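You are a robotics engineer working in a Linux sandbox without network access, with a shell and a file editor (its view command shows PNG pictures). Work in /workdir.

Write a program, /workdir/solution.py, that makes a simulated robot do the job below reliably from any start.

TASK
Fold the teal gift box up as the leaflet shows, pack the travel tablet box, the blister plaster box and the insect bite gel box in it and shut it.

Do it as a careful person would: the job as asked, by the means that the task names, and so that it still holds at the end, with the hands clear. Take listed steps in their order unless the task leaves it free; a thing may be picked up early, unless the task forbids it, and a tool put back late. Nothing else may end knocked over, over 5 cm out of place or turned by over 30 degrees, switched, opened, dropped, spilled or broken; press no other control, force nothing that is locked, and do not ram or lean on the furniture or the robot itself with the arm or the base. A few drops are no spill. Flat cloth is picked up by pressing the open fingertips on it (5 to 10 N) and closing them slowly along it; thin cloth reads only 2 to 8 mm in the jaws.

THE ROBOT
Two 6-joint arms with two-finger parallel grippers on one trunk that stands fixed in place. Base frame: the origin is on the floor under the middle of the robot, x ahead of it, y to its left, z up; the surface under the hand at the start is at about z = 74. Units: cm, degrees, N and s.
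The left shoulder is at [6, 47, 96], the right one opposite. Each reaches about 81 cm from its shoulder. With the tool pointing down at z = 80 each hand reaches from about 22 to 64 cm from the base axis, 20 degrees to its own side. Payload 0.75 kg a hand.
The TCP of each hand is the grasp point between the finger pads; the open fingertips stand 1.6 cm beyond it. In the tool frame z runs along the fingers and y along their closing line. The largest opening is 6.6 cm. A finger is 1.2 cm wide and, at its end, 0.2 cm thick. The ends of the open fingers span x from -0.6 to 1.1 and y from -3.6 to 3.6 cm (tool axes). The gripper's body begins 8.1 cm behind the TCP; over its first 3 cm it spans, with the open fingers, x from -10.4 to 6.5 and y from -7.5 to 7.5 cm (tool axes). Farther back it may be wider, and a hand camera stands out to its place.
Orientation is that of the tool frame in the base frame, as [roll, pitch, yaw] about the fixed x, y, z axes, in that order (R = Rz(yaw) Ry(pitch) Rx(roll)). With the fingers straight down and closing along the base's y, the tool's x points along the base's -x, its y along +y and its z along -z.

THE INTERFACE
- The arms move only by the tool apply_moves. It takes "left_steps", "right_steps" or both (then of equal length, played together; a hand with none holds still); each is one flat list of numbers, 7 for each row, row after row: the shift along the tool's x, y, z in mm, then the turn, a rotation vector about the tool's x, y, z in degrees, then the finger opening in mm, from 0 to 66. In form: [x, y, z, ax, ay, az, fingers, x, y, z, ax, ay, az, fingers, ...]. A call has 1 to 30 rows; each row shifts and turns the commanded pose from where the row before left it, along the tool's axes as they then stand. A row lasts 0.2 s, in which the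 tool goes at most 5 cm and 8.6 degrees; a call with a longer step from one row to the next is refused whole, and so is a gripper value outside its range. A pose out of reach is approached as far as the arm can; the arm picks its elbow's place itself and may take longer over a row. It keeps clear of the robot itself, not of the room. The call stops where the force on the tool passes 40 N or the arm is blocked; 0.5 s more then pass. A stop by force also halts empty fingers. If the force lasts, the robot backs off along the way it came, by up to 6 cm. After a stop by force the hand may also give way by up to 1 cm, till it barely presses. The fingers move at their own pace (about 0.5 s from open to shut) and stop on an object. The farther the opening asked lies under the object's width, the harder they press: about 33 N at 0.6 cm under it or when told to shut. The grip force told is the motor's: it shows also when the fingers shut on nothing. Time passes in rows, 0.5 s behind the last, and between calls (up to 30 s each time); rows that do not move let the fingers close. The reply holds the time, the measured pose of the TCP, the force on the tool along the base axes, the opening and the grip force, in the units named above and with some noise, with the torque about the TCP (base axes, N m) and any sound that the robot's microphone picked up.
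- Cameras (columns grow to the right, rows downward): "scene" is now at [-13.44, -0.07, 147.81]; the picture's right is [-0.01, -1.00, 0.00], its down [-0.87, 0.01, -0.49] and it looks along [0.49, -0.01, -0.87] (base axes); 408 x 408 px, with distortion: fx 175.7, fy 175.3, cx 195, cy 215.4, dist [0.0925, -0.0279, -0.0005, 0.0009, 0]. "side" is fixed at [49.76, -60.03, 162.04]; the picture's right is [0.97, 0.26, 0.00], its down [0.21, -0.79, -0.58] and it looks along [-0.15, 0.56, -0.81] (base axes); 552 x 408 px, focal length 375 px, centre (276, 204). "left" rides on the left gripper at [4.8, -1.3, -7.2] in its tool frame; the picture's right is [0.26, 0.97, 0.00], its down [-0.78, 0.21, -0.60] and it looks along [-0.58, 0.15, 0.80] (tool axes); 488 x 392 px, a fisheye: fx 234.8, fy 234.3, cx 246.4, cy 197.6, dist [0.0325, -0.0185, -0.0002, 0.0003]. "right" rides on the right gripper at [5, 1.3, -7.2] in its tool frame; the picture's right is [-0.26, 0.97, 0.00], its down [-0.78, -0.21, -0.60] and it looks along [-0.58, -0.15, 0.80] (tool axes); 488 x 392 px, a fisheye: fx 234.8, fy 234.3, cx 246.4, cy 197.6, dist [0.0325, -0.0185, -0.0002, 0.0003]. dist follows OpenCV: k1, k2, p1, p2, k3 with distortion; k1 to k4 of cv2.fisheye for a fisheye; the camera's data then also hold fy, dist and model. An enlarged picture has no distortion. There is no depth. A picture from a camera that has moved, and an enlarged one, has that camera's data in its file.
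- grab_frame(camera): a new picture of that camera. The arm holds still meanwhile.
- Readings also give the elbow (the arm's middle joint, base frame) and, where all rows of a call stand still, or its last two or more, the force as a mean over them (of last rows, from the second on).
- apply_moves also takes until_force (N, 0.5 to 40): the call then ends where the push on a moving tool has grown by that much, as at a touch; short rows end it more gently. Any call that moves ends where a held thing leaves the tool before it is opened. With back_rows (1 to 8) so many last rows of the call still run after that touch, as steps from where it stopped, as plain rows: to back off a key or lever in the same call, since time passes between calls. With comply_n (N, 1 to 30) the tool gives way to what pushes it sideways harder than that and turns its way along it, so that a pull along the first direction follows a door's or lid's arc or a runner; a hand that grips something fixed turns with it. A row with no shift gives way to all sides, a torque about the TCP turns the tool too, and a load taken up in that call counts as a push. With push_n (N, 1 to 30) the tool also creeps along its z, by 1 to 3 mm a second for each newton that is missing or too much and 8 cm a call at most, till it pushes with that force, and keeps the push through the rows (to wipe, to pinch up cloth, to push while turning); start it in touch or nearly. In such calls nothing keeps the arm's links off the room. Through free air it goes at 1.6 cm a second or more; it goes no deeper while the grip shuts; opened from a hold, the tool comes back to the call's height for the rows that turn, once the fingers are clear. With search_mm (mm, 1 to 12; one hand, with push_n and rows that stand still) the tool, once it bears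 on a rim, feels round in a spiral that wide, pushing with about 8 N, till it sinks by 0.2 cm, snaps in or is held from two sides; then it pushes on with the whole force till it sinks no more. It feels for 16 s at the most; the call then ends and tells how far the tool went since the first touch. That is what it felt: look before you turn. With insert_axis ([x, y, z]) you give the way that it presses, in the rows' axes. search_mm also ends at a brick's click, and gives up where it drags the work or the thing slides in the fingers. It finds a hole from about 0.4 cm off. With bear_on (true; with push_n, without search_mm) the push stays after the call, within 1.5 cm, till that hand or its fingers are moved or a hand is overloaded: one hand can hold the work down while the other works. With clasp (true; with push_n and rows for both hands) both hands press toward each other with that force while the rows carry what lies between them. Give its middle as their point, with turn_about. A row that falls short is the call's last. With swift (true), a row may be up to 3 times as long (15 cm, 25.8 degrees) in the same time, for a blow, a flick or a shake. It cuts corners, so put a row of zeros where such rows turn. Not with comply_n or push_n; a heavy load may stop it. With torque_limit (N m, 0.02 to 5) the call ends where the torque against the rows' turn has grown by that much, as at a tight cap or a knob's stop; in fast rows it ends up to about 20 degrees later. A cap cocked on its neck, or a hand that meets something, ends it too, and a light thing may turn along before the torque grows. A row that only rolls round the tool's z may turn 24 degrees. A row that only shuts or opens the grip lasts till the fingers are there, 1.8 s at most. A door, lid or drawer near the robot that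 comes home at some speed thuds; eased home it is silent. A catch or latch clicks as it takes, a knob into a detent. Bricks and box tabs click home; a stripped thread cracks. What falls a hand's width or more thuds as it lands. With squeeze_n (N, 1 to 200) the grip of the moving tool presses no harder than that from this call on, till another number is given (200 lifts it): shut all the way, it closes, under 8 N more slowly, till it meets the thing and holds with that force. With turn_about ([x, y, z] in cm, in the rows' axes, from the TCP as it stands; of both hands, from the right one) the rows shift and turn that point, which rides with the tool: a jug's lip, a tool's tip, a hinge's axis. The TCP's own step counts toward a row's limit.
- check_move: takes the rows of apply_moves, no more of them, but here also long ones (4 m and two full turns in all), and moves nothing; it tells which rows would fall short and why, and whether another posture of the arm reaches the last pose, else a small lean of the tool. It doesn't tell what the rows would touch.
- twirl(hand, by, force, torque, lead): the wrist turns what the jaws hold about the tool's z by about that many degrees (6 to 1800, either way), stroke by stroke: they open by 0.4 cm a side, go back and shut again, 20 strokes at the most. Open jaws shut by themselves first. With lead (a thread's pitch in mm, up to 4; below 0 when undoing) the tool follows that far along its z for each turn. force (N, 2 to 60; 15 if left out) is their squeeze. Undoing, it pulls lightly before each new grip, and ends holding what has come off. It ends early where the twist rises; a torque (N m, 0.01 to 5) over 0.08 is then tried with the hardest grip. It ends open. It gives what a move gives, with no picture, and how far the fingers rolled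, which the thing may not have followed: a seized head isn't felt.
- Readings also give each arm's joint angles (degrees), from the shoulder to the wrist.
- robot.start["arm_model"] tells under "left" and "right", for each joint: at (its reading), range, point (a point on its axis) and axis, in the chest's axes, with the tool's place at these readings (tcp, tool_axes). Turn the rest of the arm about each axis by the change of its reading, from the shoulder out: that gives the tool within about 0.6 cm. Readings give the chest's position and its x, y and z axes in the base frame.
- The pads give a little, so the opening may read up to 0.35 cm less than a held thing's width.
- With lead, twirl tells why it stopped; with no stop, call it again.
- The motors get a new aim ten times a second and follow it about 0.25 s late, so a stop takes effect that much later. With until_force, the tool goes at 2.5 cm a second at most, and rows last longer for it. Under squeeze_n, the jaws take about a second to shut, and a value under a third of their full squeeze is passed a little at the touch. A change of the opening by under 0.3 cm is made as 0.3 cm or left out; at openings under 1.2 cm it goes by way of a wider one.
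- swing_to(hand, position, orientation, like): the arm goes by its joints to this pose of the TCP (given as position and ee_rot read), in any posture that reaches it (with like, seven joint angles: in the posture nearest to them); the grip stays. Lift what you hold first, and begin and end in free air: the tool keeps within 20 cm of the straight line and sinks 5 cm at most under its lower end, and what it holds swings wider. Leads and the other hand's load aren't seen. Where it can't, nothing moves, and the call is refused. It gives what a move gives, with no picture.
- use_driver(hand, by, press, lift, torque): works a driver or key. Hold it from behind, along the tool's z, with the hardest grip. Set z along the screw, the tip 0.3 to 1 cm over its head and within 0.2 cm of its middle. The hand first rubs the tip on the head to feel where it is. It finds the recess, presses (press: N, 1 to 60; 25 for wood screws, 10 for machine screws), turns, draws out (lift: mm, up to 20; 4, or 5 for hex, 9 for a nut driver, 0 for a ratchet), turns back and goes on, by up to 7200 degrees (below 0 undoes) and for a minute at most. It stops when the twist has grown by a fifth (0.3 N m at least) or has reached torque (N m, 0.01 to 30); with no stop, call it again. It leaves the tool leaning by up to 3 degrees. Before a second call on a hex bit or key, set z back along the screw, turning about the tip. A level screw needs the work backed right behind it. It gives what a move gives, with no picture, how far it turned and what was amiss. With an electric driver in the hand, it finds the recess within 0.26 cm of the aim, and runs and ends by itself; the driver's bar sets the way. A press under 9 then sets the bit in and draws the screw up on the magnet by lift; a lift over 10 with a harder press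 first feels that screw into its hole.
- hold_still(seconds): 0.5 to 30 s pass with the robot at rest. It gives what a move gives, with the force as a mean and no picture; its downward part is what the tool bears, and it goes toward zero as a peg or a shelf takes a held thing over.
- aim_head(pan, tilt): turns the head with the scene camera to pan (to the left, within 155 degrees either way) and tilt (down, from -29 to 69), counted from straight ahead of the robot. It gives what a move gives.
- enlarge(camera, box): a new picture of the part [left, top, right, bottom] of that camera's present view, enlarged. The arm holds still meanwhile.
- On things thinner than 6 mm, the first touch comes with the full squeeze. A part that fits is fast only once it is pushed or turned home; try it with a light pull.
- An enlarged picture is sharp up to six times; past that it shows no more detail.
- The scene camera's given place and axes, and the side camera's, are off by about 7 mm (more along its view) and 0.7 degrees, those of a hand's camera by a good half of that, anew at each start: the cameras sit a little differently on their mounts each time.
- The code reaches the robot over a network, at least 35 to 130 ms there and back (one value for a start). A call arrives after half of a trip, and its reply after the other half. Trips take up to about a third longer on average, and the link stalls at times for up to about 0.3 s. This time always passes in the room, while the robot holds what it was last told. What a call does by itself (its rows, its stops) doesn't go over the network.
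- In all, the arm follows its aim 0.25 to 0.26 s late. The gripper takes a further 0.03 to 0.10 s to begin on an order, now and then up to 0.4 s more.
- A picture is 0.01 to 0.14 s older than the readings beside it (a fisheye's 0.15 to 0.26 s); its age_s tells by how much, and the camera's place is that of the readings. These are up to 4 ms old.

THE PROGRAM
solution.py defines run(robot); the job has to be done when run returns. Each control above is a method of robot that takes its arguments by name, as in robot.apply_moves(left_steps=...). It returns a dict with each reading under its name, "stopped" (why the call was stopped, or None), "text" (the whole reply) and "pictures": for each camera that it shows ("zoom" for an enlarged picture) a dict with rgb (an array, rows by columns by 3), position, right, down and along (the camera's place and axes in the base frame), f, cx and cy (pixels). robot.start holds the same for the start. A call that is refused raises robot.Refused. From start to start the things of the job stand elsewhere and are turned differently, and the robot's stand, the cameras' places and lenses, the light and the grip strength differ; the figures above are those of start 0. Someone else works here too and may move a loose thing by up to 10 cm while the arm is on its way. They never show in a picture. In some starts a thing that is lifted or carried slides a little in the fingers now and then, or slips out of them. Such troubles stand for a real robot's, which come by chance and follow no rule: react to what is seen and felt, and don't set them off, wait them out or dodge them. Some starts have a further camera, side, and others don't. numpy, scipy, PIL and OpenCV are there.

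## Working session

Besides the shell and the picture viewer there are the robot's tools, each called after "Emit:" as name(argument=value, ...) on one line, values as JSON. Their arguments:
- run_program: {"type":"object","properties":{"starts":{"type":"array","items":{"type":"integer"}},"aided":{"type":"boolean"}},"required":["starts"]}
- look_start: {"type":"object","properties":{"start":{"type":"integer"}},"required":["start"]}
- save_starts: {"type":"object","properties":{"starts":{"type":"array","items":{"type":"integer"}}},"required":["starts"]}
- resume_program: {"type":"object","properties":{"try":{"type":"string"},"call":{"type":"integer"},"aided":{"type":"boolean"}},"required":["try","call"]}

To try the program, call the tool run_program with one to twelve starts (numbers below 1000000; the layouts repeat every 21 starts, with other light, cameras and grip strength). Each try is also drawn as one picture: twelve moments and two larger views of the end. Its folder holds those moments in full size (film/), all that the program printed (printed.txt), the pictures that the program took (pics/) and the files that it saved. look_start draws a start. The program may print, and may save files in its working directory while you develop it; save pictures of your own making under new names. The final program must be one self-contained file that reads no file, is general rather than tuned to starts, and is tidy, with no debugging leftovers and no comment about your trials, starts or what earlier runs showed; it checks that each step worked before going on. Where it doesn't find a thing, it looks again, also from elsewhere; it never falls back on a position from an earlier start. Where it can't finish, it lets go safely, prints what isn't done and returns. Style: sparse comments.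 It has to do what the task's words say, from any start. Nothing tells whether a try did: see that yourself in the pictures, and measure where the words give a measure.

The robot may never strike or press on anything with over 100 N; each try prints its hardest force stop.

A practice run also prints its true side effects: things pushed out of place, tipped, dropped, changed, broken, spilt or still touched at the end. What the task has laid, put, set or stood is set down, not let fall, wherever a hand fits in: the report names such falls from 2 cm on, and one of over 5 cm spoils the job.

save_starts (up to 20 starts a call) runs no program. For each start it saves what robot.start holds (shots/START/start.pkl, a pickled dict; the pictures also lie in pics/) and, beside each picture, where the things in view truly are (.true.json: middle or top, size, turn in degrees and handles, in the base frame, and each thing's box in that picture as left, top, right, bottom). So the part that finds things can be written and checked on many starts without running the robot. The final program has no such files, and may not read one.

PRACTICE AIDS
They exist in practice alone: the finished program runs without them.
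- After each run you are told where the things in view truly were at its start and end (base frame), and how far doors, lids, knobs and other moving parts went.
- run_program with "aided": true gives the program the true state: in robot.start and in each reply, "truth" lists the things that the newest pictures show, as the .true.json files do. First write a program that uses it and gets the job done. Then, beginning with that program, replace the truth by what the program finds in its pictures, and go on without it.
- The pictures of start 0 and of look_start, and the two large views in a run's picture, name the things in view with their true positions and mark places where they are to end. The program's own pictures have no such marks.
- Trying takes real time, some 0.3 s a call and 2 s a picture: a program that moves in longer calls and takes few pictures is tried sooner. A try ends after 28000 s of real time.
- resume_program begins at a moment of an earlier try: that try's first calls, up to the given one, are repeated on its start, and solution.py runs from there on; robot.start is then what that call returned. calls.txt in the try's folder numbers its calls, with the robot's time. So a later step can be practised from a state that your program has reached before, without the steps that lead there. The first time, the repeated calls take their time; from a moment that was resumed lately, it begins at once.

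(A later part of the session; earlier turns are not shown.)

```bash
cd /workdir && cat dev/d_fold.py
```

```text
# ---------------------------------------------------------------- moves on the card

class Crease:
    """Tool poses in the plane across a crease: points are (outward, up), a positive tilt leans over the box."""

    def __init__(self, box, origin, out, along, lean, camera):
        self.origin, self.out, self.along = box.at(*origin, 0), box.dir(*out, 0), box.dir(*along, 0)
        self.lean, self.camera = lean, camera

    def pose(self, point, tilt, width, finger, force=(0, 0)):
        """Puts the outer fingertip (1), the inner one (-1) or their middle (0) at that point."""
        across = self.out * cos(tilt) + Z * sin(tilt)
        down = self.out * sin(tilt) - Z * cos(tilt)
        R = tool_frame(down * cos(self.lean) - self.along * sin(self.lean), self.along * self.camera)
        tip = (self.origin + self.out * point[0] + Z * point[1] - finger * across * (width / 2 + 0.07)
               - down * 0.49 * abs(sin(self.lean)))
        return Pose(tip, R, width, self.out * force[0] + Z * force[1])

    def tip(self, pose, finger):
        """Where a fingertip is in that pose."""
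        across = pose.R[:, 1] * np.sign(pose.R[:, 1] @ self.out)
        point = pose.tip + finger * across * (pose.width / 2 + 0.07) - self.origin
        return vec(point @ self.out, point[2] - 0.49 * abs(sin(self.lean)))

    def span(self, inner, outer, force):
        """Puts both fingertips at given points."""
        gap = np.asarray(outer) - inner
        return self.pose(inner, atan2(gap[1], gap[0]), np.linalg.norm(gap) - 0.14, -1, force)


def on_wall(wall, roll, radius):
    """A point on the inner wall's back, seen from the front crease."""
    return (polar(4.8, wall) + polar(0.7, wall + np.clip(roll - 22, 0, 90)) + polar(radius, wall + roll)
            + polar(0.2, wall + roll - 90) + [0, 0.15])


def leaning(arm, tip, tilt, width=0.0):
    radial = unit((tip - arm.shoulder) * [1, 1, 0])
    return Pose(tip + Z * 0.49 * sin(tilt), tool_frame(radial * sin(tilt) - Z * cos(tilt), -radial), width)


def track(arm, points):
    """The most upright poses in which the arm reaches all those points with ease, or None."""
    for tilt in range(5, 46, 5):
        poses = [leaning(arm, point, tilt) for point in points]
        if all(arm.reaches(pose, 6) for pose in poses):
            return poses


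class Folder:
    """The moves that work the card."""

    def clear(self, *arms, height=11):
        self.rig.move({a: [a.aim.moved(force=0 * Z),
                           a.aim.moved(Z * max(0, TABLE + height - a.aim.tip[2]), force=0 * Z)] for a in arms})

    def park(self, *arms, shift=0):
        arms = [a for a in arms if a.aim is not a.park or np.any(shift)]
        if arms:
            self.clear(*arms)
            self.rig.travel(*[(a, a.park.moved(shift) if np.any(shift) else a.park) for a in arms])

    def hover(self, arm, pose, height):
        self.clear(arm, height=height)
        self.rig.travel((arm, within_reach(arm, pose.moved(Z * max(0, TABLE + height - pose.tip[2]), force=0 * Z), 2)))

    def approach(self, arm, pose, height=11, above=1.2):
        self.hover(arm, pose, height)
        if not self.held():
            self.confirm()
        self.rig.go(arm, pose.moved(Z * above, force=0 * Z), learn=True)
        self.rig.settle(arm)

    def held(self):
        return any(a.aim.force.any() for a in self.rig.arms.values())

    def rub(self, tracks, press):
        """Presses shut fingertips on something and slides it along."""
        rig = self.rig
        rig.move({a: [t[0].moved(Z)] for a, t in tracks.items()}, learn=True)
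        rig.move({a: [t[0], t[0].moved(force=-press * Z)] for a, t in tracks.items()}, 0.4)
        rig.move({a: [p.moved(force=press * (0.45 * unit(p.tip - q.tip + 1e-6) - Z)) for q, p in zip(t, t[1:])]
                  for a, t in tracks.items()}, 0.8)
        rig.move({a: [a.pose().moved(force=-4 * Z), a.pose().moved(Z)] for a in tracks}, 0.5)

    def drag(self, goal):
        """Slides the flat blank, with both hands where it has to turn."""
        start = self.box
        stages = [start.placed(start.c + 1.1 * t * (goal.c - start.c), start.yaw + 1.3 * t * wrap(goal.yaw - start.yaw))
                  for t in np.linspace(0, 1, 6)]

        def first(arm, spots):
            ways = ([box.at(u, v, CARD) for box in stages] for u, v in spots)
            return next(filter(None, (track(arm, w) for w in ways if min(p[0] for p in w) > self.table.edge + 2.5)), None)

        tracks = {self.front: first(self.front, [(u, v) for v in (-10, -5) for u in (0, 5, -5)]),
                  self.back: first(self.back, [(u, v) for v in (19, 23, 15) for u in (0, 5, -5)])}
        if not all(tracks.values()):
            stages = [start.placed(box.c + t * X * 2, start.yaw) for t, box in zip(np.linspace(0, 1, 6), stages)]
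            arm = min(tracks, key=lambda a: np.linalg.norm(a.shoulder - start.c))
            tracks = {arm: first(arm, [(u, v) for v in (3, -3) for u in (0, -5)])}
            if not tracks[arm]:
                raise Failed('the blank is out of reach')
        self.rig.travel(*[(a, t[0].moved(5 * Z)) for a, t in tracks.items()])
        self.confirm(1.0)
        self.rub(tracks, 14)
        self.box = stages[4]

    def holding(self, arm, v, lean):
        side = 1 if arm is self.back else -1
        R = tool_frame(self.box.dir(0, -side * sin(lean), -cos(lean)), self.box.dir(1, 0, 0))
        return Pose(self.box.at(0, v, CARD + 0.1), R, 0)

    def hold(self, arm, v, lean):
        pose = self.holding(arm, v, lean)
        self.approach(arm, pose)
        self.rig.go(arm, pose, pose.moved(force=-27 * Z), step=0.6)

    def slide(self, arm, centre):
        """Moves the box along with the hand that holds it."""
        shift = centre - self.box.c
        force = -12 * Z + 4 * unit(shift)
        self.rig.go(arm, arm.aim.moved(force=force), arm.aim.moved(shift, force=force),
                    arm.aim.moved(shift, force=-25 * Z), step=0.8)
        self.box = self.box.placed(centre, self.box.yaw)

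    def swivel(self, arm, v, turn):
        """Turns the box about the hand that holds it."""
        pivot, spot = self.holder.pose().tip * [1, 1, 0], self.box.at(0, v, CARD)
        poses = track(arm, [pivot + rot(Z * (turn + np.sign(turn)) * t) @ (spot - pivot) for t in np.linspace(0, 1, 4)])
        if poses:
            self.hover(arm, poses[0], 9)
            firm = self.holder.aim
            self.rig.go(self.holder, firm.moved(force=-9 * Z), step=0.6)
            self.rub({arm: poses}, 16)
            self.rig.go(self.holder, firm, step=0.6)
            self.park(arm)

    def side_crease(self, side, v, lean, camera=-1):
        return Crease(self.box, (8.65 * side, v), (side, 0), (0, 1), lean, camera)

    def front_crease(self, v=-7.65, lean=4):
        return Crease(self.box, (0, v), (0, -1), (1, 0), lean, 1)

    def back_crease(self, v=7.65, lean=0):
        return Crease(self.box, (0, v), (0, 1), (1, 0), lean, 1)

    def prise(self, arm, crease, length, top):
        """One tip presses inside a flat crease, the other squeezes the panel's edge and lifts it; returns how far."""
        rig = self.rig
        down = crease.pose((length + 0.5, 0), -3, min(6.55, length + 2.4), 1)
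        self.approach(arm, down)
        rig.go(arm, down, down.moved(force=-6 * Z), step=0.4)
        level = crease.tip(arm.pose(), -1)[1] - 0.1

        def spanning(angle, gap, slide=0.0):
            edge = polar(length, angle) + [outer - length - gap, level - 0.2]
            pose = crease.span((inner + slide, level), edge, (-10, -24) if slide else (-4, -16))
            return pose.moved(width=pose.width - 0.6 * slide)

        inner, outer = (crease.tip(arm.pose(), finger)[0] for finger in (-1, 1))
        for gap in (0, 0.4, 0.4, 0.4, 0.4):
            rig.go(arm, *[spanning(0, gap)] * 2, step=0.6, squeeze_n=16)
            before, (inner, outer) = outer, (crease.tip(arm.pose(), finger)[0] for finger in (-1, 1))
            if gap and (arm.grip > 5 or before - outer < 0.12):
                break
        self.note('close', arm, crease)
        lifted = 0
        for angles in ((0, 0, 1, 3, 6, 9, 12), (15, 18, 21), (24, top * 0.85), (top,)):
            rig.go(arm, *[spanning(a, 0.55, 0.55) for a in angles], step=0.6, squeeze_n=16)
            self.note('prised', arm, crease)
            if arm.grip < 2:
                break
            lifted = angles[-1]
        loose = arm.aim = arm.pose().moved(width=arm.width + 0.4, force=-12 * Z)
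        rig.go(arm, loose, loose.moved(0.3 * Z, force=0 * Z), loose.moved(Z + 0.5 * crease.out, force=0 * Z),
               step=0.9, squeeze_n=200)
        return lifted

    def feel(self, arm, way, force, reach):
        """Creeps that way until the hand bears on something; returns how far it went."""
        start, gone = arm.aim, 0
        for _ in range(6):
            self.rig.go(arm, *[start.moved(way * (gone + 0.12), force=way * force)] * 2, step=0.5)
            before, gone = gone, (arm.pose().tip - start.tip) @ way
            if gone - before < 0.12 or gone > reach:
                break
        self.note('feel %.2f' % gone)
        return gone

    def push_side(self, arm, side, rest, top=156):
        """Swings a side that stands ajar over with the outer finger, so far that it springs back to upright."""
        rig, crease = self.rig, self.side_crease(side, 3.6, 28 if side < 0 else 16)
        under = np.clip(4.8 * sin(rest) - 0.2, 0.3, 1.1)

        def arc(angle, force, off=0.0):
            if angle < 75:
                point = polar(4.8, angle) - polar(np.interp(angle, [rest, 75], [under, 1.15]), 75)
            else:
                point = polar(np.interp(angle, [90, 135], [3.65, 4]), angle) + polar(0.15, angle - 90)
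            return crease.pose(point + [off + 0.07, 0.05], np.interp(angle, [90, 150], [-8, -3]), 6, 1,
                               polar(force, max(angle, 50) + 90))

        self.approach(arm, arc(rest, 0, 1.3), above=1.5)
        rig.go(arm, arc(rest, 0, 1.3), arc(rest, 0, 0.3), step=0.5, learn=True)
        off = np.clip(0.3 - self.feel(arm, -crease.out, 6, 0.8), -0.5, 0.4)
        rig.go(arm, *[arc(a, np.interp(a, [30, 60, 135], [7, 6, 9]), off * min(1, 2 - a / 75))
                      for a in np.linspace(rest, 135, 19)[1:]], step=0.6)
        self.note('pushed', arm, crease)
        for force in (11, 15, 19, 23, 26, 28, 28):
            tip = crease.tip(arm.pose(), 1)
            angle = atan2(tip[1] - 0.35, tip[0]) % 360
            if angle > top:
                break
            aim = crease.pose(tip + polar(0.25, angle + 100), -3, 6, 1, polar(force, max(angle + 105, 255)))
            rig.go(arm, aim, aim, step=0.5)
        self.note('bear %.0f' % angle, arm, crease)
        rig.go(arm, *[arc(a, 0).moved(Z * (top - a) / 30) for a in np.linspace(top - 5, 65, 5)], step=1.2)

    def sweep_ear(self, arm, side, end, top=182):
        """Sweeps an ear round with one fingertip, low down so as not to tip the side over."""
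        box = self.box
        wall, start = min(box.angles['side', side], 90), min(box.angles['ear', side, end], 60) - 22
        R = tool_frame(box.dir(0, -end * sin(22), -cos(22)), box.dir(0, -end, 0))

        def arc(angle, lift=0.0):
            height = np.interp(angle, [60, 135], [1.5, 3.3])
            gap = np.interp(angle, [-40, 0, 45, 90, 135, 170], [0.5, 0.15, 0.45, 0.6, 0.85, 0.85])
            width = np.interp(angle, [-50, 0], [5.2, 3.0])
            along, inward = polar(4.0, angle) + polar(gap, angle - 90)
            u = 8.65 + (height + (angle > 100)) * cos(wall) - inward - width / 2 - 0.07
            return Pose(box.at(side * u, end * (7.3 + along), height + 0.2 + lift), R, width)

        self.approach(arm, arc(start), above=0.3)
        self.rig.go(arm, *[arc(a) for a in np.linspace(start, top, 15)], step=0.8)
        self.note('ear', arm)
        self.rig.go(arm, *[arc(a, (top - a) / 40) for a in np.linspace(top, 95, 4)], step=1.2)

    def nudge(self, arm, side):
        """Sets a side upright again."""
        crease = self.side_crease(side, -3, -25, 1)
        beside = crease.pose((2.4, 3.6), 8, 4.5, 1)
        self.approach(arm, beside, above=0.3)
        self.rig.go(arm, beside, crease.pose((-0.1, 3.6), 8, 4.5, 1, (-3, 0)), step=0.5)
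        self.note('nudge', arm, crease)
        self.rig.go(arm, crease.pose((1.0, 3.6), 8, 4.5, 1), step=0.3)

    def roll_front(self, arm):
        """Raises the front wall, curls the inner wall over and squeezes it home; tells whether the tabs clicked."""
        rig, crease, angles = self.rig, self.front_crease(), self.box.angles
        wall, roll = max(angles['front'], 0), angles['top'] + angles['inner']

        def under(wall, roll, depth, force):
            point = on_wall(wall, roll, 4.5) - polar(depth, 78) - [0.15, 0]
            return crease.pose(np.maximum(point, [-9, 0.1]), -38, 0, -1, polar(force, 150))

        def behind(wall, roll, radius, width, force):
            return crease.pose(on_wall(wall, roll, radius), -38, width, -1, polar(force, wall + roll + 80))

        def astride(roll, lift=0.0):
            radius, height, force = (np.interp(roll, [100, 128, 150], values)
                                     for values in ((1.8, 2.2, 3.8), (3, 2.6, 1.85), (11, 11, 6)))
            return crease.span(on_wall(89, roll, radius) + [0, lift], (0.25, height), (0, 0 if lift else -force))

        def outside(wall, off, tilt):
            return crease.pose(polar(4.8, wall) - polar(1.3, max(wall, 75)) + [0.2 + off, 0], tilt, 6.6, 1, (-4, 0))

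        def pinch(tilt, force):
            return crease.pose((0.15, 1.75), tilt, np.interp(tilt, [-8, 2], [1, 2]) if force < 5 else 1, 1, (0, -force))

        if roll > 70:
            self.approach(arm, outside(wall, 1, -8))
            rig.go(arm, outside(wall, 1, -8), *[outside(a, 0, -8) for a in np.linspace(wall, 91, 5)],
                   outside(91, 0, -25), astride(min(roll, 120), 0.8), step=0.6)
        else:
            start = under(wall, roll, 0.9, 0)
            self.approach(arm, start.moved(1.2 * crease.out), above=0.6)
            rig.go(arm, start.moved(1.2 * crease.out), start.moved(0.3 * crease.out), step=0.5, learn=True)
            self.feel(arm, -crease.out, 5, 0.6)
            rig.go(arm, *[under(max(a, wall), b, depth, 3) for a, b, depth in ((5, 22, 0.8), (15, 33, 1.0), (28, 45, 1.4))
                          if a + b > wall + roll], behind(max(50, wall), 38, 2.8, 3, 3), step=0.6)
            self.note('edge', arm)
            rig.go(arm, behind(70, 32, 2.0, 6.2, 3), behind(90, 28, 1.6, 6.2, 5), step=0.7)
            self.note('up', arm)
            rig.go(arm, behind(90, 50, 1.7, 6.2, 10), behind(90, 70, 1.8, 5.5, 12), behind(89, 88, 1.8, 4.2, 12), step=0.6)
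        self.note('raised', arm)
        for a in (100, 110, 119, 128, 139, 150):
            rig.go(arm, astride(max(a, min(roll, 120))), step=0.4)
            self.note('tuck %d' % a, arm, crease)
        rig.heard = ''
        for tilt, force in ((2, 2), (-3, 2), (-8, 2), (0, 10), (7, 20), (13, 22)):
            rig.go(arm, pinch(tilt, force).moved(width=0), step=0.4)
            self.note('seat', arm, crease)
            if tilt > 2 and 'click' in rig.heard:
                break
        if 'click' not in rig.heard:
            self.press_ridge(pinch(4, 20).moved(width=0.7))
        rig.go(arm, *[arm.pose().moved(width=3.5)] * 2)
        return 'click' in rig.heard

    def press_ridge(self, pinch):
        """The holding hand leaves the base and presses on the rolled wall, which the other keeps pinched."""
        rig, arm, self.holder = self.rig, self.back, None
        ridge = self.holding(arm, -7.2, 45).moved(self.box.dir(5.5, 0, 4.8))
        rig.go(self.front, pinch, step=0.6)
        rig.go(arm, arm.aim.moved(force=0 * Z), arm.aim.moved(self.box.dir(0, -3, 6), force=0 * Z), ridge.moved(1.2 * Z))
        for force in (15, 30, 45):
            if 'click' not in rig.heard:
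                rig.go(arm, *[ridge.moved(force=-force * Z)] * 2, step=0.5)
                self.note('ridge', arm)
        self.clear(arm)

    def expect_card(self, arm):
        if not 0.08 < arm.width < 1.3:
            raise Stopped('the card is not in the jaws')

    def swing_back(self, arm):
        """Takes the flap, draws the back wall up by it and lowers it again to where it will rest."""
        rig, start, flap = self.rig, self.box.angles['back'], np.clip(self.box.angles['flap'], 17, 70)

        def pinch(slope, width, pull=0):
            tilt = min(max(flap, 42) - 90 + slope, 18)
            point = polar(19.12, slope) + polar(2.2, tilt + 90 if slope > start else slope + flap) + [0, 0.15]
            crease = self.back_crease(lean=np.interp(slope, [35, 88], [0, 30]))
            return crease.pose(point, tilt, width, 0, polar(pull, slope + 20))

        ready = pinch(start, 2.2 if flap < 35 else 4)
        self.approach(arm, ready.moved(-3 * ready.R[:, 2]), above=0.3)
        rig.go(arm, ready, *[pinch(start, 0)] * 3, step=0.5)
        self.note('pinched %.2f' % arm.width, arm)
        self.expect_card(arm)
        rig.go(arm, *[pinch(a, 0, 9) for a in np.linspace(start + 4, 87, 10)], step=1.2)
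        self.note('lifted', arm)
        rig.go(arm, *[pinch(a, 0, 3) for a in np.linspace(87, 36, 7)], step=1.5)
        self.note('lowered', arm)
        self.let_go(arm)

    def let_go(self, arm):
        loose = arm.aim.moved(width=2.2, force=0 * Z)
        self.rig.go(arm, loose, loose, loose.moved(-4 * loose.R[:, 2]))

    def at_wing(self, side, raised, point, turn, width):
        """A hand that points down the lid from its end; the point is (outward, off the lid) from the wing's crease."""
        R, p = self.box.bent({'back': self.box.angles['back'] + raised}).frames()['lid']
        return Pose(R @ vec(side * (8.2 + point[0]), 22.9, point[1]) + p,
                    tool_frame(-R @ Y, R @ vec(side * cos(turn), 0, sin(turn))), width)

    def come_along(self, arm, pose):
        ready = pose.moved(-4 * pose.R[:, 2])
        self.hover(arm, pose.moved(-9 * pose.R[:, 2]), 12)
        self.rig.go(arm, ready, learn=True)
        self.rig.settle(arm)
        self.rig.go(arm, pose, step=0.8, learn=True)

    def twist_wing(self, arm, side):
        """Pinches a wing's end and turns it up about its crease."""
        rig, rest, lift = self.rig, self.box.angles['wing', side], max(0, 37 - self.box.angles['back'])

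        def pinch(angle, width):
            return self.at_wing(side, lift * min((angle - rest) / 40, 1), polar(3.0, angle), angle, width)

        self.come_along(arm, pinch(rest, 5))
        rig.go(arm, *[pinch(rest, 0)] * 4, step=0.5)
        self.note('pinched %.2f' % arm.width, arm)
        self.expect_card(arm)
        self.box = self.box.bent({('wing', side): 25})
        rig.go(arm, *[pinch(a, 0) for a in np.linspace(rest, 122, 10)])
        self.note('twisted %.2f' % arm.width, arm)
        self.expect_card(arm)
        self.box = self.box.bent({('wing', side): 63})
        loose = self.at_wing(side, 0, polar(3.2, 65), 65, 2.5)
        rig.go(arm, *[pinch(a, 0) for a in (110, 95, 80, 65)], pinch(65, 2.5), loose,
               loose.moved(-9 * loose.R[:, 2] + 4 * Z))

    def crimp_wing(self, arm, side):
        """Squeezes a raised wing flat on to the lid, with one finger under the lid."""
        rig, rest = self.rig, self.box.angles['wing', side]

        def span(under, over, raised):
            gap = over - under
            return self.at_wing(side, raised, (under + over) / 2, atan2(gap[1], gap[0]) + 90, np.linalg.norm(gap))

        def folded(angle):
            under = vec(np.interp(angle, [60, 90, 130], [-2.2, -4.2, -3.4]), -0.15)
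            return span(under, polar(np.interp(angle, [90, 150], [3.9, 3.5]), angle) + polar(0.2, angle - 90), 4)

        edge = polar(3.9, rest)
        under, over = vec(edge[0] - 4.2, -0.15), edge + [1.1, 0]
        self.come_along(arm, span(under, over, -4))
        rig.go(arm, span(under, over, 4), *[folded(a) for a in (rest, 90, 105, 120, 140, 160)],
               *[folded(172).moved(width=0)] * 3, step=0.8)
        self.note('crimped %.2f' % arm.width, arm)
        if 0.36 < arm.width < 1.3:
            self.box = self.box.bent({('wing', side): 97})
        loose = span(vec(-1.5, -1), vec(0.2, 5.3), 0)
        rig.go(arm, folded(130), folded(100).moved(width=5.8), loose, loose.moved(-9 * loose.R[:, 2]), step=1.2)

    def twist_flap(self, arm):
        """Pinches the flap and bends it a little past square, so that it keeps some spring to hold the lid."""
        rig, slope, rest = self.rig, self.box.angles['back'], self.box.angles['flap']

        def pinch(angle, width, lead=0):
            wall = slope - np.interp(angle, [50, 100], [0, slope - 20])
            point = polar(19.12, wall) + polar(1.9, wall + angle) + [0, 0.15]
            return self.back_crease().pose(point, wall + angle + lead - 90, width, 0)

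        self.come_along(arm, pinch(rest, 5))
        rig.go(arm, *[pinch(rest, 0)] * 4, step=0.5)
        self.note('pinched %.2f' % arm.width, arm)
        self.expect_card(arm)
        rig.go(arm, *[pinch(a, 0, 8) for a in np.linspace(rest, 99, 8)])
        self.note('twisted %.2f' % arm.width, arm)
        rig.go(arm, *[pinch(a, 0) for a in (90, 70, 50)])
        self.let_go(arm)

    def anchor(self, arm):
        pose = self.front_crease().pose((-0.35, 5.1), -44, 0, 1)
        self.approach(arm, pose)
        self.rig.go(arm, pose, pose.moved(force=-22 * Z), step=0.6)

    def on_lid(self, wall, force=0, off=0.0):
        """The pose of a shut hand against the lid's end."""
        point = polar(19.12, wall) + [off, 0.15] + polar(0.15, wall - 45) - polar(1.8, np.clip(wall, 78, 90))
        return self.back_crease().pose(np.maximum(point, [-99, 0.3]), -38, 0, -1, polar(force, 168))

    def over_back(self, lid, force=0, backing=0):
        """One fingertip on the lid, the other behind the back wall."""
        inner = vec(0, 4.95) + polar(4.6, 90 + lid) + polar(0.15, lid)
        outer = vec(np.interp(lid, [45, 58], [1.1, 0.15]), np.interp(lid, [45, 58], [4.8, 4.1]))
        if lid < 45:
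            outer = inner + polar(np.interp(lid, [0, 45], [3, 5.6]), -38)
        return self.back_crease().span(inner, outer, polar(force, 180 + min(lid + 15, 90)) - [backing, 0])

    def lower_lid(self):
        """Raises the back wall and brings the lid over until its wings are inside."""
        rig, arm = self.rig, self.back
        wall, lid = self.box.angles['back'], self.box.angles['lid']

        def behind(angle, off, force):
            return self.back_crease().pose(polar(4.2, angle) + polar(0.2, angle - 90) + [off, 0],
                                           max(angle - 134, -66), 5, 1, polar(force, angle + 90))

        if wall + lid < 86:
            self.hover(arm, self.on_lid(wall + lid - 4, 0, 4.5), 16)
            rig.go(arm, self.on_lid(wall + lid - 4, 0, 4.5), self.on_lid(wall + lid - 4, 0, 1.5))
            rig.go(arm, *[self.on_lid(a, 3) for a in np.linspace(wall + lid, 90, 7)], step=1.2)
            self.note('up', arm)
            rig.go(arm, self.over_back(0, 5), step=1.2)
            rig.go(arm, *[self.over_back(a, 5) for a in (20, 40, 50)], step=0.7)
        else:
            self.hover(arm, behind(wall, 5, 0), 11)
            rig.go(arm, behind(wall, 5, 0), behind(wall, 2, 0))
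            rig.go(arm, *[behind(a, 0, 5) for a in np.linspace(wall, 90, 5)], step=0.6)
            self.note('behind', arm)
        rig.go(arm, self.over_back(58, 3, 2), step=0.7)
        self.note('lowered', arm, self.back_crease())

    def tuck_flap(self):
        """Straddles the lid's end, bends the flap in and takes the lid down, while the other hand backs the box up."""
        rig, front, back = self.rig, self.front, self.back
        crease = self.front_crease(lean=15)

        def astride(slope, flap, force):
            corner = vec(-15.3 - miss, 4.95) + polar(14.32, slope)
            inner = corner - polar(2.5, slope) + polar(0.15, slope + 90)
            outer = corner + polar(2.9, slope - flap) + polar(0.2, slope - flap + 90)
            return crease.span(inner, outer, polar(force, slope - flap - 90) + polar(2, slope - 90))

        miss = 0
        first = astride(27, 36, 0)
        rig.go(front, front.aim.moved(force=0 * Z), front.aim.moved(4 * crease.out + Z, force=0 * Z),
               first.moved(7 * crease.out + 4 * Z), first.moved(-crease.out + 4 * Z))
        rig.go(front, first, step=0.6)
        self.note('first', front, crease)
        snap(rig, 'first', self.box.at(0, -3, 7), 9)
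        for slope, flap, force in ((26, 60, 2), (24, 80, 5), (22, 95, 7), (20, 103, 8), (18, 103, 8), (13.5, 103, 8)):
            rig.move({front: [astride(slope, flap, force)], back: [self.over_back(58, 0, 1 + 0.8 * force)]}, 0.4)
            lag = (crease.tip(front.pose(), 1) - crease.tip(front.aim, 1))[0]
            lag += (self.back_crease().tip(back.pose(), 1) - self.back_crease().tip(back.aim, 1))[0]
            self.note(f'f{slope} {flap} {lag - miss:.2f}', front, crease)
            snap(rig, f'f{slope}', self.box.at(0, -3, 7), 9)
            miss = np.clip(0.3 * miss + 0.7 * lag, -0.8, 0.8)

        def flat(height, force):
            return crease.pose((-3.4, height), -14, 5, -1, (0, -force))

        rig.move({front: [flat(7.7, 3)], back: [self.over_back(58, 0, 3)]}, 0.6)
        self.note('open', front, crease)
        rig.go(front, flat(5.1, 7), flat(5.1, 12), step=0.4)
        self.note('down', front, crease)
        rig.go(back, back.aim.moved(force=0 * Z), back.aim.moved(Z - crease.out, force=0 * Z), step=0.4)

    def press_rim(self):
        """Presses the lid's edge down flush with the front wall."""
        pose = self.front_crease().pose((-0.6, 5.05), 0, 1.8, 1)
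        self.approach(self.front, pose, above=2.5)
        self.rig.go(self.front, pose, pose.moved(force=-26 * Z), step=0.4)
        self.note('rim', self.front, self.front_crease())
```

```bash
cd /workdir && cat dev/d_pack.py dev/e_job.py dev/x_dbg.py dev/x_eyes.py dev/e2.py dev/ed.py
```

```text
# ---------------------------------------------------------------- moves on the cartons

LEAN = 22


def gripping(point, axis, lean, width):
    """Jaws across a carton that lies along that axis, the hand leaning back toward the axis."""
    return Pose(point + Z * (0.55 + 0.49 * abs(sin(lean))), tool_frame(-Z * cos(lean) - axis * sin(lean), axis), width)


def graspable(arm, point, axis, lean):
    pose = gripping(point, axis, lean, 6.6)
    return arm.reaches(pose, 3) and arm.reaches(pose.moved(7 * Z), 3)


class Packer:
    """The moves that shift the cartons."""

    def nearer_arm(self, carton):
        return min(self.rig.arms.values(), key=lambda a: np.linalg.norm(a.shoulder - carton.c))

    def grasp(self, arm, carton, leans):
        axes = sorted((carton.axis, -carton.axis), key=lambda a: a @ (carton.c - arm.shoulder))
        return next(((a, lean) for lean in leans for a in axes if graspable(arm, carton.c, a, lean)), None)

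    def draw_in(self, arm, carton):
        """Slides a carton to an easier reach with a fingertip on its top."""
        top = carton.c + Z * carton.size[2]
        way = (arm.shoulder - top) * [1, 1, 0]
        way *= np.clip(np.linalg.norm(way) - 52, -8, 12) / np.linalg.norm(way)
        poses = track(arm, [top + t * way for t in np.linspace(0, 1, 4)])
        if not poses:
            raise Failed('the %s is out of reach' % carton.name)
        self.hover(arm, poses[0].moved(width=6.6), 8)
        self.confirm_carton(arm, carton)
        self.rub({arm: poses}, 7)

    def pick(self, arm, carton, axis, lean):
        rig = self.rig
        self.hover(arm, gripping(carton.c, axis, lean, 6.6), 8)
        self.confirm_carton(arm, carton)
        pose = gripping(carton.c, carton.axis * np.sign(carton.axis @ axis), lean, 6.6)
        rig.go(arm, pose.moved(2.5 * Z), learn=True)
        rig.settle(arm)
        rig.go(arm, pose, step=0.6, learn=True)
        for _ in range(5):
            before = arm.width
            rig.go(arm, *[pose.moved(width=0)] * 3, step=0.5, squeeze_n=10)
            if before - arm.width < 0.1:
                break
        self.note('picked w=%s g=%s' % (arm.width, arm.grip), arm)
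        self.check_grip(arm, carton)
        self.carrying = arm, pose

    def check_grip(self, arm, carton):
        if not 1.2 < arm.width < carton.size[1] + 0.4:
            self.carrying = None
            raise Stopped('the %s is not in the jaws' % carton.name)

    def set_down(self, arm, pose):
        rig, pose = self.rig, pose.moved(width=0)
        rig.go(arm, pose, pose.moved(force=-2 * Z), step=0.6)
        self.note('put', arm)
        self.carrying = None
        loose = pose.moved(width=arm.width + 0.7)
        rig.go(arm, loose, loose, loose, loose.moved(2.5 * Z), step=0.6, squeeze_n=200)

    def put(self, arm, carton, point, axis, lean, height):
        rig, pose = self.rig, gripping(point, axis, lean, 0)
        self.hover(arm, pose, height)
        self.check_grip(arm, carton)
        rig.go(arm, pose.moved(2.5 * Z), learn=True)
        rig.settle(arm)
        self.check_grip(arm, carton)
        carton.c, carton.axis = point, axis
        self.set_down(arm, pose)

    def spread(self, arm, axis):
        """Opens the jaws between two cartons to make room for the third."""
        pose = gripping(self.box.at(0, 0.3, CARD), axis, LEAN, 0)
        wide = pose.moved(width=4.5)
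        self.rig.go(arm, arm.aim.moved(width=0), pose.moved(2.5 * Z), learn=True)
        self.rig.go(arm, pose, wide, wide, wide, wide.moved(width=3.5), wide.moved(2.5 * Z, width=3.5), step=0.5)
# ---------------------------------------------------------------- the job

SIDES = [('side', s) for s in (-1, 1)] + [('ear', s, e) for s in (-1, 1) for e in (-1, 1)]
FRONT = ['front', 'top', 'inner']


def beyond(outline, points):
    return min(-cv2.pointPolygonTest(outline, p[:2].tolist(), True) for p in points)


class Job(Folder, Packer, Eyes, Debug):
    def __init__(self, robot):
        self.rig = Rig(robot)
        self.cartons = [Carton('travel tablet box', (8.5, 4.0, 1.8), -93),
                        Carton('blister plaster box', (9.0, 4.2, 1.7), -46),
                        Carton('insect bite gel box', (10.0, 3.0, 2.0), 131)]
        self.head_shift, self.head_turn = np.zeros(3), np.eye(3)
        self.holder = self.carrying = None
        self.free = []

    def until(self, done, step, what, tries=5, look=None):
        """Repeats a step until a fresh look shows that it has worked."""
        for _ in range(tries):
            if done():
                return
            try:
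                step()
                self.park(*self.idle())
            except Failed as trouble:
                self.note('STOP %s' % trouble)
                self.back_off()
            (look or self.look)()
        if not done():
            raise Failed(what)

    def idle(self):
        return [a for a in self.rig.arms.values() if a is not self.holder]

    def back_off(self):
        """After a broken-off move: sets down what is carried, lets go and takes the free hands away."""
        if self.holder and not self.holder.aim.force.any():
            self.holder = None
        for attempt in range(4):
            try:
                if self.carrying and not attempt:
                    self.hover(*self.carrying, 8)
                    self.set_down(*self.carrying)
                self.carrying = None
                for arm in self.idle():
                    if arm.aim is not arm.park:
                        arm.aim = arm.pose().moved(width=min(arm.width + 1.2, 6.6))
                        self.rig.go(arm, arm.aim, arm.aim, arm.aim.moved(-1.5 * attempt * arm.aim.R[:, 2]), squeeze_n=200)
                return self.park(*self.idle())
            except Failed as trouble:
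                self.note('STOP again %s' % trouble)
        raise Failed('getting the hands clear')

    def station(self, y):
        x = np.clip(self.table.edge + 8.9, 42, 44.5)
        return vec(x, self.box.flip * (y + np.sign(y) * 0.45 * (x - 42)), TABLE)

    def askew(self):
        return wrap(90 + 90 * self.box.flip - self.box.yaw)

    def secure(self, arm, v, lean, y):
        """Has that hand hold the base down, at the place on the table where the next folds are made."""
        if self.holder is not arm:
            self.release()
            self.hold(arm, v, lean)
            self.holder = arm
        if np.linalg.norm(self.box.c - self.station(y)) > 2:
            self.slide(arm, self.station(y))
            self.look()
        if arm is self.back:
            self.square(self.front, -11, self.angle('front'))
        else:
            self.square(self.back, 19, self.angle('back'))

    def square(self, arm, v, raised=0):
        if abs(self.askew()) > 5 and raised < 12:
            self.swivel(arm, v, self.askew())
            self.look()

    def release(self):
        if self.holder:
            self.holder = None
            self.park(*self.idle())
            self.look()

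    def zone(self):
        """The part of the table that the blank and the hands sweep."""
        box = self.box
        goals = [box.placed(self.station(y), 90 + 90 * box.flip) for y in (-7, 3)]
        points = [b.at(u, v, 0) for b, m in zip([box] + goals, (0, 0.5, 4.5))
                  for u in (-13.5 - m / 2, 13.5 + m / 2) for v in (-18 - m, 31 + m)]
        return cv2.convexHull(np.float32(points)[:, :2].copy())

    def free_spot(self, arm, carton, lean):
        others, zone = [c.c for c in self.cartons if c is not carton], self.zone()
        spots = sorted((vec(x, y, TABLE) for x in range(30, 66, 2) for y in range(-60, 61, 2)),
                       key=lambda p: np.linalg.norm(p - carton.c))
        for spot in spots:
            if (self.table.bears(spot, 7) and beyond(zone, carton.corners(spot, X)) > 2
                    and all(np.linalg.norm(spot - p) > 11.5 for p in others) and graspable(arm, spot, -X, lean)
                    and all(graspable(arm, spot + d, -X, LEAN) for d in (2 * X, -3 * X))):
                return spot
        raise Failed('there is no free place for the %s' % carton.name)

    def set_aside(self, carton):
        arm = self.nearer_arm(carton)
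        grasp = self.grasp(arm, carton, (LEAN, 12, 2, 32))
        if not grasp:
            return self.draw_in(arm, carton)
        spot = self.free_spot(arm, carton, grasp[1])
        self.pick(arm, carton, *grasp)
        self.put(arm, carton, spot, -X, grasp[1], 4.5)

    def make_room(self):
        def out_of_way(carton):
            return beyond(self.zone(), carton.corners()) > 0.5 and self.grasp(self.nearer_arm(carton), carton, [LEAN])

        for carton in self.cartons:
            self.find(carton)
        for carton in self.cartons:
            self.until(lambda: out_of_way(carton), lambda: self.set_aside(carton), 'moving the %s aside' % carton.name,
                       look=lambda: self.find(carton))

    def centre_blank(self):
        goal = self.box.placed(self.station(-7), 90 + 90 * self.box.flip)
        self.until(lambda: np.linalg.norm(self.box.c - goal.c) < 1.5 and abs(self.askew()) < 3,
                   lambda: self.drag(goal), 'centring the blank', 8)

    def angle(self, *hinge):
        return self.box.angles[hinge if len(hinge) > 1 else hinge[0]]

    def fold_sides(self):
        def fold(side):
            self.secure(self.front, -1.8, 42, -7)
            if self.angle('side', side) < 18:
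                lifted = self.prise(self.back, self.side_crease(side, -0.5, 30), 4.8, 30 if side < 0 else 42)
                if lifted < 25:
                    return
                self.box = self.box.bent({('side', side): 0.55 * (lifted - 14)})
                self.park(self.back)
                self.look()
            self.push_side(self.back, side, max(self.angle('side', side), 7))

        self.free = SIDES
        for side in (-1, 1):
            self.until(lambda: self.angle('side', side) > 82, lambda: fold(side), 'folding a side up', 8,
                       self.look_over if side < 0 else self.look)

    def fold_ears(self):
        def fold(side, end):
            if end > 0:
                self.secure(self.front, -1.8, 42, -7)
            else:
                self.secure(self.back, 4, 42, 3)
            self.sweep_ear(self.back if end > 0 else self.front, side, end)

        for end in (1, -1):
            for side in (-1, 1):
                self.until(lambda: self.angle('ear', side, end) > 82, lambda: fold(side, end), 'folding an ear in')

    def fold_front(self):
        def fold():
            self.secure(self.back, 4, 42, 3)
            flat = self.angle('front') + self.angle('top') + self.angle('inner') < 14
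            if flat and self.prise(self.front, self.front_crease(-13.15), 4.5, 50) < 40:
                return
            for side in (-1, 1):
                if self.angle('side', side) < 80:
                    self.nudge(self.front, side)
            if self.roll_front(self.front):
                self.box = self.box.bent({'front': 90, 'top': 82, 'inner': 98})

        def rolled():
            return self.angle('front') > 82 and self.angle('top') + self.angle('inner') > 160

        self.free = SIDES + FRONT
        self.until(rolled, fold, 'rolling the front wall into its slots', 8)
        self.box = self.box.bent({'front': 90, 'top': 82, 'inner': 98, ('side', -1): 89.5, ('side', 1): 89.5})

    def fold_back(self):
        def fold():
            self.secure(self.front, 1, 28, 3)
            if self.angle('flap') < 12 and self.angle('back') < 4:
                self.prise(self.back, self.back_crease(26.77), 3.9, 52)
            else:
                self.swing_back(self.back)

        self.free = ['back', 'flap']
        self.until(lambda: self.angle('back') > 22, fold, 'folding the back wall up', 8)

    def fold_lid(self):
        def bend(hinge, angle, move, *side):
            def step():
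                self.secure(self.front, 1, 28, 3)
                move(self.back, *side)

            self.until(lambda: self.angle(hinge) > angle, step, 'bending the wings and the flap of the lid')

        for side in (-1, 1):
            bend(('wing', side), 50, self.twist_wing, side)
            bend(('wing', side), 90, self.crimp_wing, side)
        bend('flap', 36, self.twist_flap)
        self.release()

    def inside(self, carton):
        return np.all(np.abs((carton.corners() - self.box.at(0, 0.3, 0)) @ self.box.A)[:, :2] < (8, 7))

    def pack(self):
        def pack(carton, u):
            arm = self.nearer_arm(carton)
            grasp = self.grasp(arm, carton, [LEAN])
            if not grasp:
                return self.set_aside(carton)
            axis = self.box.dir(0, 1 if arm is self.back else -1, 0)
            self.pick(arm, carton, *grasp)
            self.put(arm, carton, self.box.at(u, 0.3, CARD), axis, LEAN, 19 if arm is self.back else 8)
            if u < 0:
                self.spread(arm, axis)
            self.clear(arm, height=19)

        def look(carton):
            self.look()
            self.find(carton)

        for carton, u in zip(self.cartons, (3.3, -3.3, 0)):
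            self.find(carton)
            self.until(lambda: self.inside(carton), lambda: pack(carton, u), 'packing the ' + carton.name,
                       look=lambda: look(carton))

    def shut(self):
        def lower():
            self.anchor(self.front)
            self.lower_lid()
            self.tuck_flap()

        self.free = ['back', 'lid', 'flap']
        self.until(lambda: self.angle('back') + self.angle('lid') > 168, lower, 'tucking the lid in', 1)
        self.press_rim()
        self.park(self.front)
        self.look()
# ---- debugging helpers
import pickle, os, traceback
np.set_printoptions(precision=2, suppress=True, linewidth=200)
SHORT = {'back wall':'BW','lid':'LID','left back ear':'lbe','right back ear':'rbe','left front ear':'lfe','right front ear':'rfe','left lid wing':'lw','right lid wing':'rw','left side':'LS','right side':'RS','inner wall':'IW','wall top':'WT','front wall':'FW','lid flap':'FL'}
SNAPS = []
real_print = print
def print(*a):
    with open('log.txt', 'a') as f: real_print(*a, file=f)
def truth(rig):
    return {t['name']: t for t in rig.last.get('truth') or []}
def true_box(rig):
    T = truth(rig); b = T['teal gift box']; c = np.array(b['centre']); c[2] = TABLE
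    return c, b['yaw']
def fine_box(rig):
    c, yaw = fine_box0(rig); e = getattr(rig, 'err0', (0 * Z, 0)); return c - e[0], yaw - e[1]
def fine_box0(rig):
    T = truth(rig); c, yaw = true_box(rig)
    spots = {'right side': (8.65, 0), 'left side': (-8.65, 0), 'front wall': (0, -7.65), 'back wall': (0, 7.65)}
    A = angles(rig)
    if abs(A.get('FW', 9)) < 2: spots['wall top'] = (0, -12.45)
    if abs(A.get('BW', 9)) < 2: spots['lid'] = (0, 12.45)
    if abs(A.get('BW', 9)) < 2 and abs(A.get('LID', 9)) < 2: spots['lid flap'] = (0, 26.77)
    P = [((0, 0), c[:2])] + [(p, T['teal gift box ' + n]['pivot'][:2]) for n, p in spots.items() if 'teal gift box ' + n in T]
    a, b = (np.array([complex(*x[i]) for x in P]) for i in (0, 1))
    if len(P) < 3: return c, yaw
    r = ((b - b.mean()) * np.conj(a - a.mean())).sum(); r /= abs(r); m = b.mean() - r * a.mean()
    return vec(m.real, m.imag, TABLE), np.degrees(np.angle(r))
def angles(rig):
    return {SHORT[n[14:]]: t['now'] for n, t in truth(rig).items() if 'now' in t}
def say(rig, tag, *arms, only=None):
    T = truth(rig); b = T.get('teal gift box')
    s = ' '.join(f'{k}={v:.0f}' for k, v in sorted(angles(rig).items()) if abs(v) > 0.7 and (only is None or k in only))
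    e = ' '.join(f'{a.name[0]}err={a.pose().tip - a.aim.tip} F={a.force.round()} w={a.width}' for a in arms)
    snd = [l for l in rig.last['text'].split('\n') if 'sound' in l or 'click' in l or 'hear' in l]
    print(f"{tag:8s}", (*b['centre'], b['yaw'], b['tilt']) if b else '', s, e, *snd)
def snap(rig, tag, point, half=14, camera='side'):
    pics = rig.robot.start['pictures'] if not hasattr(rig, 'pics0') else rig.pics0
    v = View(pics[camera]); uv = v.project(np.array([point]))[0]
    r = half * v.pic['f'] / np.linalg.norm(point - v.p); h, w = v.rgb.shape[:2]
    box = [int(max(0, uv[0] - r * w / h)), int(max(0, uv[1] - r)), int(min(w, uv[0] + r * w / h)), int(min(h, uv[1] + r))]
    keep(tag, rig.take(rig.robot.enlarge(camera=camera, box=box))['pictures']['zoom']['rgb'])
def keep(tag, rgb):
    im = cv2.resize(np.ascontiguousarray(rgb[..., ::-1]).astype(np.uint8), (400, 320), interpolation=cv2.INTER_AREA)
    im = (255 * (im / 255.) ** 0.8).astype(np.uint8)
    cv2.putText(im, tag, (4, 16), 0, 0.55, (0, 0, 255), 2); SNAPS.append(im)
    for s in range((len(SNAPS) - 1) // 12, (len(SNAPS) - 1) // 12 + 1):
        ims = SNAPS[s * 12:s * 12 + 12]; ims = ims + [im * 0] * (-len(ims) % 4)
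        cv2.imwrite(f'sheet{s}.png', np.vstack([np.hstack(ims[i:i + 4]) for i in range(0, len(ims), 4)]))
class Counter:
    def __init__(s, robot): s.r = robot; s.n = 0; s.start = robot.start; s.Refused = robot.Refused
    def __getattr__(s, k):
        f = getattr(s.r, k)
        def g(**a):
            out = f(**a); s.n += 1; return out
        return g
def save(name, job):
    rb = job.rig.robot; job.rig.robot = None; job.rig.pics0 = getattr(job.rig, 'pics0', rb.start['pictures'])
    import copyreg
    def plain(o):
        if isinstance(o, dict): return {k: plain(v) for k, v in o.items()}
        if isinstance(o, list): return [plain(v) for v in o]
        if type(o).__name__ in ('Job', 'Rig', 'Arm', 'Chain', 'Pose', 'Box', 'Carton', 'View', 'Table'):
            if id(o) in seen: return ('__ref__', id(o))
            seen.add(id(o)); return ('__obj__', type(o).__name__, id(o), plain(o.__dict__))
        return o
    seen = set(); pickle.dump((plain(job), rb.n), open(name + '.pkl', 'wb')); job.rig.robot = rb
    print('CHECKPOINT', name, 'call', rb.n)
def load(path, robot):
    objs = {}
    def build(o):
        if isinstance(o, dict): return {k: build(v) for k, v in o.items()}
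        if isinstance(o, list): return [build(v) for v in o]
        if isinstance(o, tuple) and len(o) and isinstance(o[0], str) and o[0] == '__ref__': return objs[o[1]]
        if isinstance(o, tuple) and len(o) and isinstance(o[0], str) and o[0] == '__obj__':
            x = objs[o[2]] = object.__new__(globals()[o[1]]); x.__dict__.update(build(o[3])); return x
        return o
    d, n = pickle.load(open('/workdir/runs/' + path + '.pkl', 'rb')); job = build(d)
    job.rig.robot = Counter(robot); job.rig.robot.n = n; job.rig.take(robot.start)
    return job
def tips(job, arm, crease):
    b = Box(*fine_box(job.rig)); p = arm.pose(); A = b.A @ job.box.A.T; o = A @ crease.out; y = p.R[:, 1] * np.sign(p.R[:, 1] @ o) * (p.width / 2 + 0.07)
    low = p.R[:, 0] * 0.49 * -np.sign(p.R[2, 0]); r = []
    for s in (-1, 1):
        q = p.tip + low + s * y - (b.c + A @ (crease.origin - job.box.c)); r.append(f'({q @ o:.2f},{q[2]:.2f})')
    return ''.join(r) + f' w={p.width} g={job.rig.last[arm.name + "_gripper_force"]:.0f}'
def brief(job, tag, arm=None, crease=None):
    rig = job.rig; now = angles(rig); old = getattr(job, 'old', {}); job.old = {**old, **now}
    s = ' '.join(f'{k}={v:.0f}' for k, v in sorted(now.items()) if abs(v - old.get(k, 0)) > 0.6)
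    if 'teal gift box' in truth(rig):
        c, yaw = fine_box(rig); d = job.box.A.T @ (c - job.box.c); t = truth(rig)['teal gift box']['tilt']
        s += f' box[{d[0]:.1f} {d[1]:.1f} {wrap(yaw - job.box.yaw):.1f}]' + (f' tilt {t}' if t else '')
        s = re.sub(r' box\[-?0.[012] -?0.[012] -?0.\d\]', '', s)
        if crease: s += ' ' + tips(job, arm, crease)
    if arm: s += f' F={arm.force.round().astype(int)}' + ('' if crease else f' e={job.box.A.T @ (arm.pose().tip - arm.aim.tip)}')
    snd = [l for l in rig.last['text'].split('\n') if 'sound' in l or 'click' in l or 'hear' in l]
    print(f'{tag:8s}', s, *snd)
NAME={'front':'FW','top':'WT','inner':'IW','back':'BW','lid':'LID','flap':'FL','tilt':'T'}
def nm(h): return NAME.get(h) or h[0][0]+''.join('-+'[x>0] for x in h[1:])
class Debug:
    def note(s, tag, *a): brief(s, tag, *a)
    def mark(s, name): save(name, s)
    def seen(s, picture, box):
        rig = s.rig; s.shots = getattr(s, 'shots', 0) + 1; T = truth(rig); tr = true_angles(rig, box.flip)
        pickle.dump(dict(pic=picture.view.pic, p=picture.view.p, R=picture.view.R, colour=s.table.colour, free=s.free, prior=(s.box.c, s.box.yaw, s.box.angles), got=(box.c, box.yaw, box.angles), true=tr, truth=T), open(f'look{s.shots:02d}.pkl', 'wb'))
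        o = ' '.join(f'{nm(h)}={box.angles[h]:.0f}' + (f'/{tr[h]:.0f}' if h in tr and abs(tr[h] - box.angles[h]) > 2 else '') for h in HINGES
                     if abs(box.angles[h] - s.box.angles[h]) > 3 or abs(tr.get(h, box.angles[h]) - box.angles[h]) > 4)
        if 'teal gift box' in T:
            c, yaw = fine_box(rig); d = box.A.T @ (c - box.c)
            if np.abs(d).max() > 0.25 or abs(wrap(yaw - box.yaw)) > 0.8: o += f' ERR[{d[0]:.1f} {d[1]:.1f} {wrap(yaw - box.yaw):.1f}]'
        d = box.A.T @ (box.c - s.box.c)
        if np.abs(d).max() > 0.3 or abs(wrap(box.yaw - s.box.yaw)) > 1: o += f' mv[{d[0]:.1f} {d[1]:.1f} {wrap(box.yaw - s.box.yaw):.1f}]'
        f = picture.fault(box); print(f'look{s.shots}', o, f'fault {f:.3f}' if f > 0.003 else '')
    def calibrated(s, shift, turn, shots, tips):
        if 'teal gift box' in truth(s.rig):
            c, yaw = fine_box0(s.rig); s.rig.err0 = c - s.box.c, wrap(yaw - s.box.yaw); print('err0', *s.rig.err0)
        print('cal', shift, round(turn, 2), [len(x) for x in shots.values()], [len(x) for x in tips.values()], s.head_shift, rotvec(s.head_turn), 'edge', s.table.edge, s.table.ends)
def true_angles(rig, flip):
    A = angles(rig); out = {}
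    for k, n in (('FW', 'front'), ('WT', 'top'), ('IW', 'inner'), ('BW', 'back'), ('LID', 'lid'), ('FL', 'flap')):
        if k in A: out[n] = A[k]
    for l, side in (('l', -flip), ('r', flip)):
        for k, n in ((l.upper() + 'S', ('side', side)), (l + 'fe', ('ear', side, -1)), (l + 'be', ('ear', side, 1)), (l + 'w', ('wing', side))):
            if k in A: out[n] = A[k]
    return out
STEPS = ['setup', 'make_room', 'centre_blank', 'fold_sides', 'fold_ears', 'fold_front', 'fold_back', 'fold_lid', 'pack', 'shut']
def run_from(job, first, last='shut'):
    try:
        for name in STEPS[STEPS.index(first):STEPS.index(last) + 1]:
            print('==', name); getattr(job, name)(); job.mark(name)
    except Exception:
        print(traceback.format_exc()); real_print(name, traceback.format_exc().split('\n')[-2])
    real_print({nm(k): round(v) for k, v in job.box.angles.items()}, 'calls', job.rig.robot.n)
def resume(run, name, robot):
    import glob
    def gap(f):
        a, b = pickle.load(open(f, 'rb'))[0][3]['rig'][3]['last'], robot.start
        if 'zoom' in b['pictures']:
            a, b = a['pictures'].get('zoom'), b['pictures']['zoom']
            return 999 if a is None or a['rgb'].shape != b['rgb'].shape else np.abs(a['rgb'] * 1.0 - b['rgb']).mean()
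        return 999 if 't' not in a else np.abs(np.subtract(a['left_position'], b['left_position'])).sum() + abs(a['t'] - b['t'])
    f = min(glob.glob(f'/workdir/runs/{run}_start*/{name}.pkl'), key=gap); real_print('from', f[14:], round(gap(f), 2))
    return load(f[14:-4], robot)
def run(robot):
    job = load('068_start0/fold_lid', robot); run_from(job, 'pack')
def sub(p, a, b, n=1):
    p='/workdir/dev/'+p+'.py'; s=open(p).read()
    assert s.count(a)>=1, ('missing', a[:70])
    assert n==0 or s.count(a)==n, ('count', s.count(a), a[:70])
    open(p,'w').write(s.replace(a,b))
def between(p, a, b, new):
    p='/workdir/dev/'+p+'.py'; s=open(p).read()
    i=s.index(a); j=s.index(b,i) if b else len(s)
    open(p,'w').write(s[:i]+new+s[j:])
def main(body):
    open('/workdir/dev/e2.py','w').write('def run(robot):\n'+''.join('    '+l+'\n' for l in body.strip().split('\n')))
```

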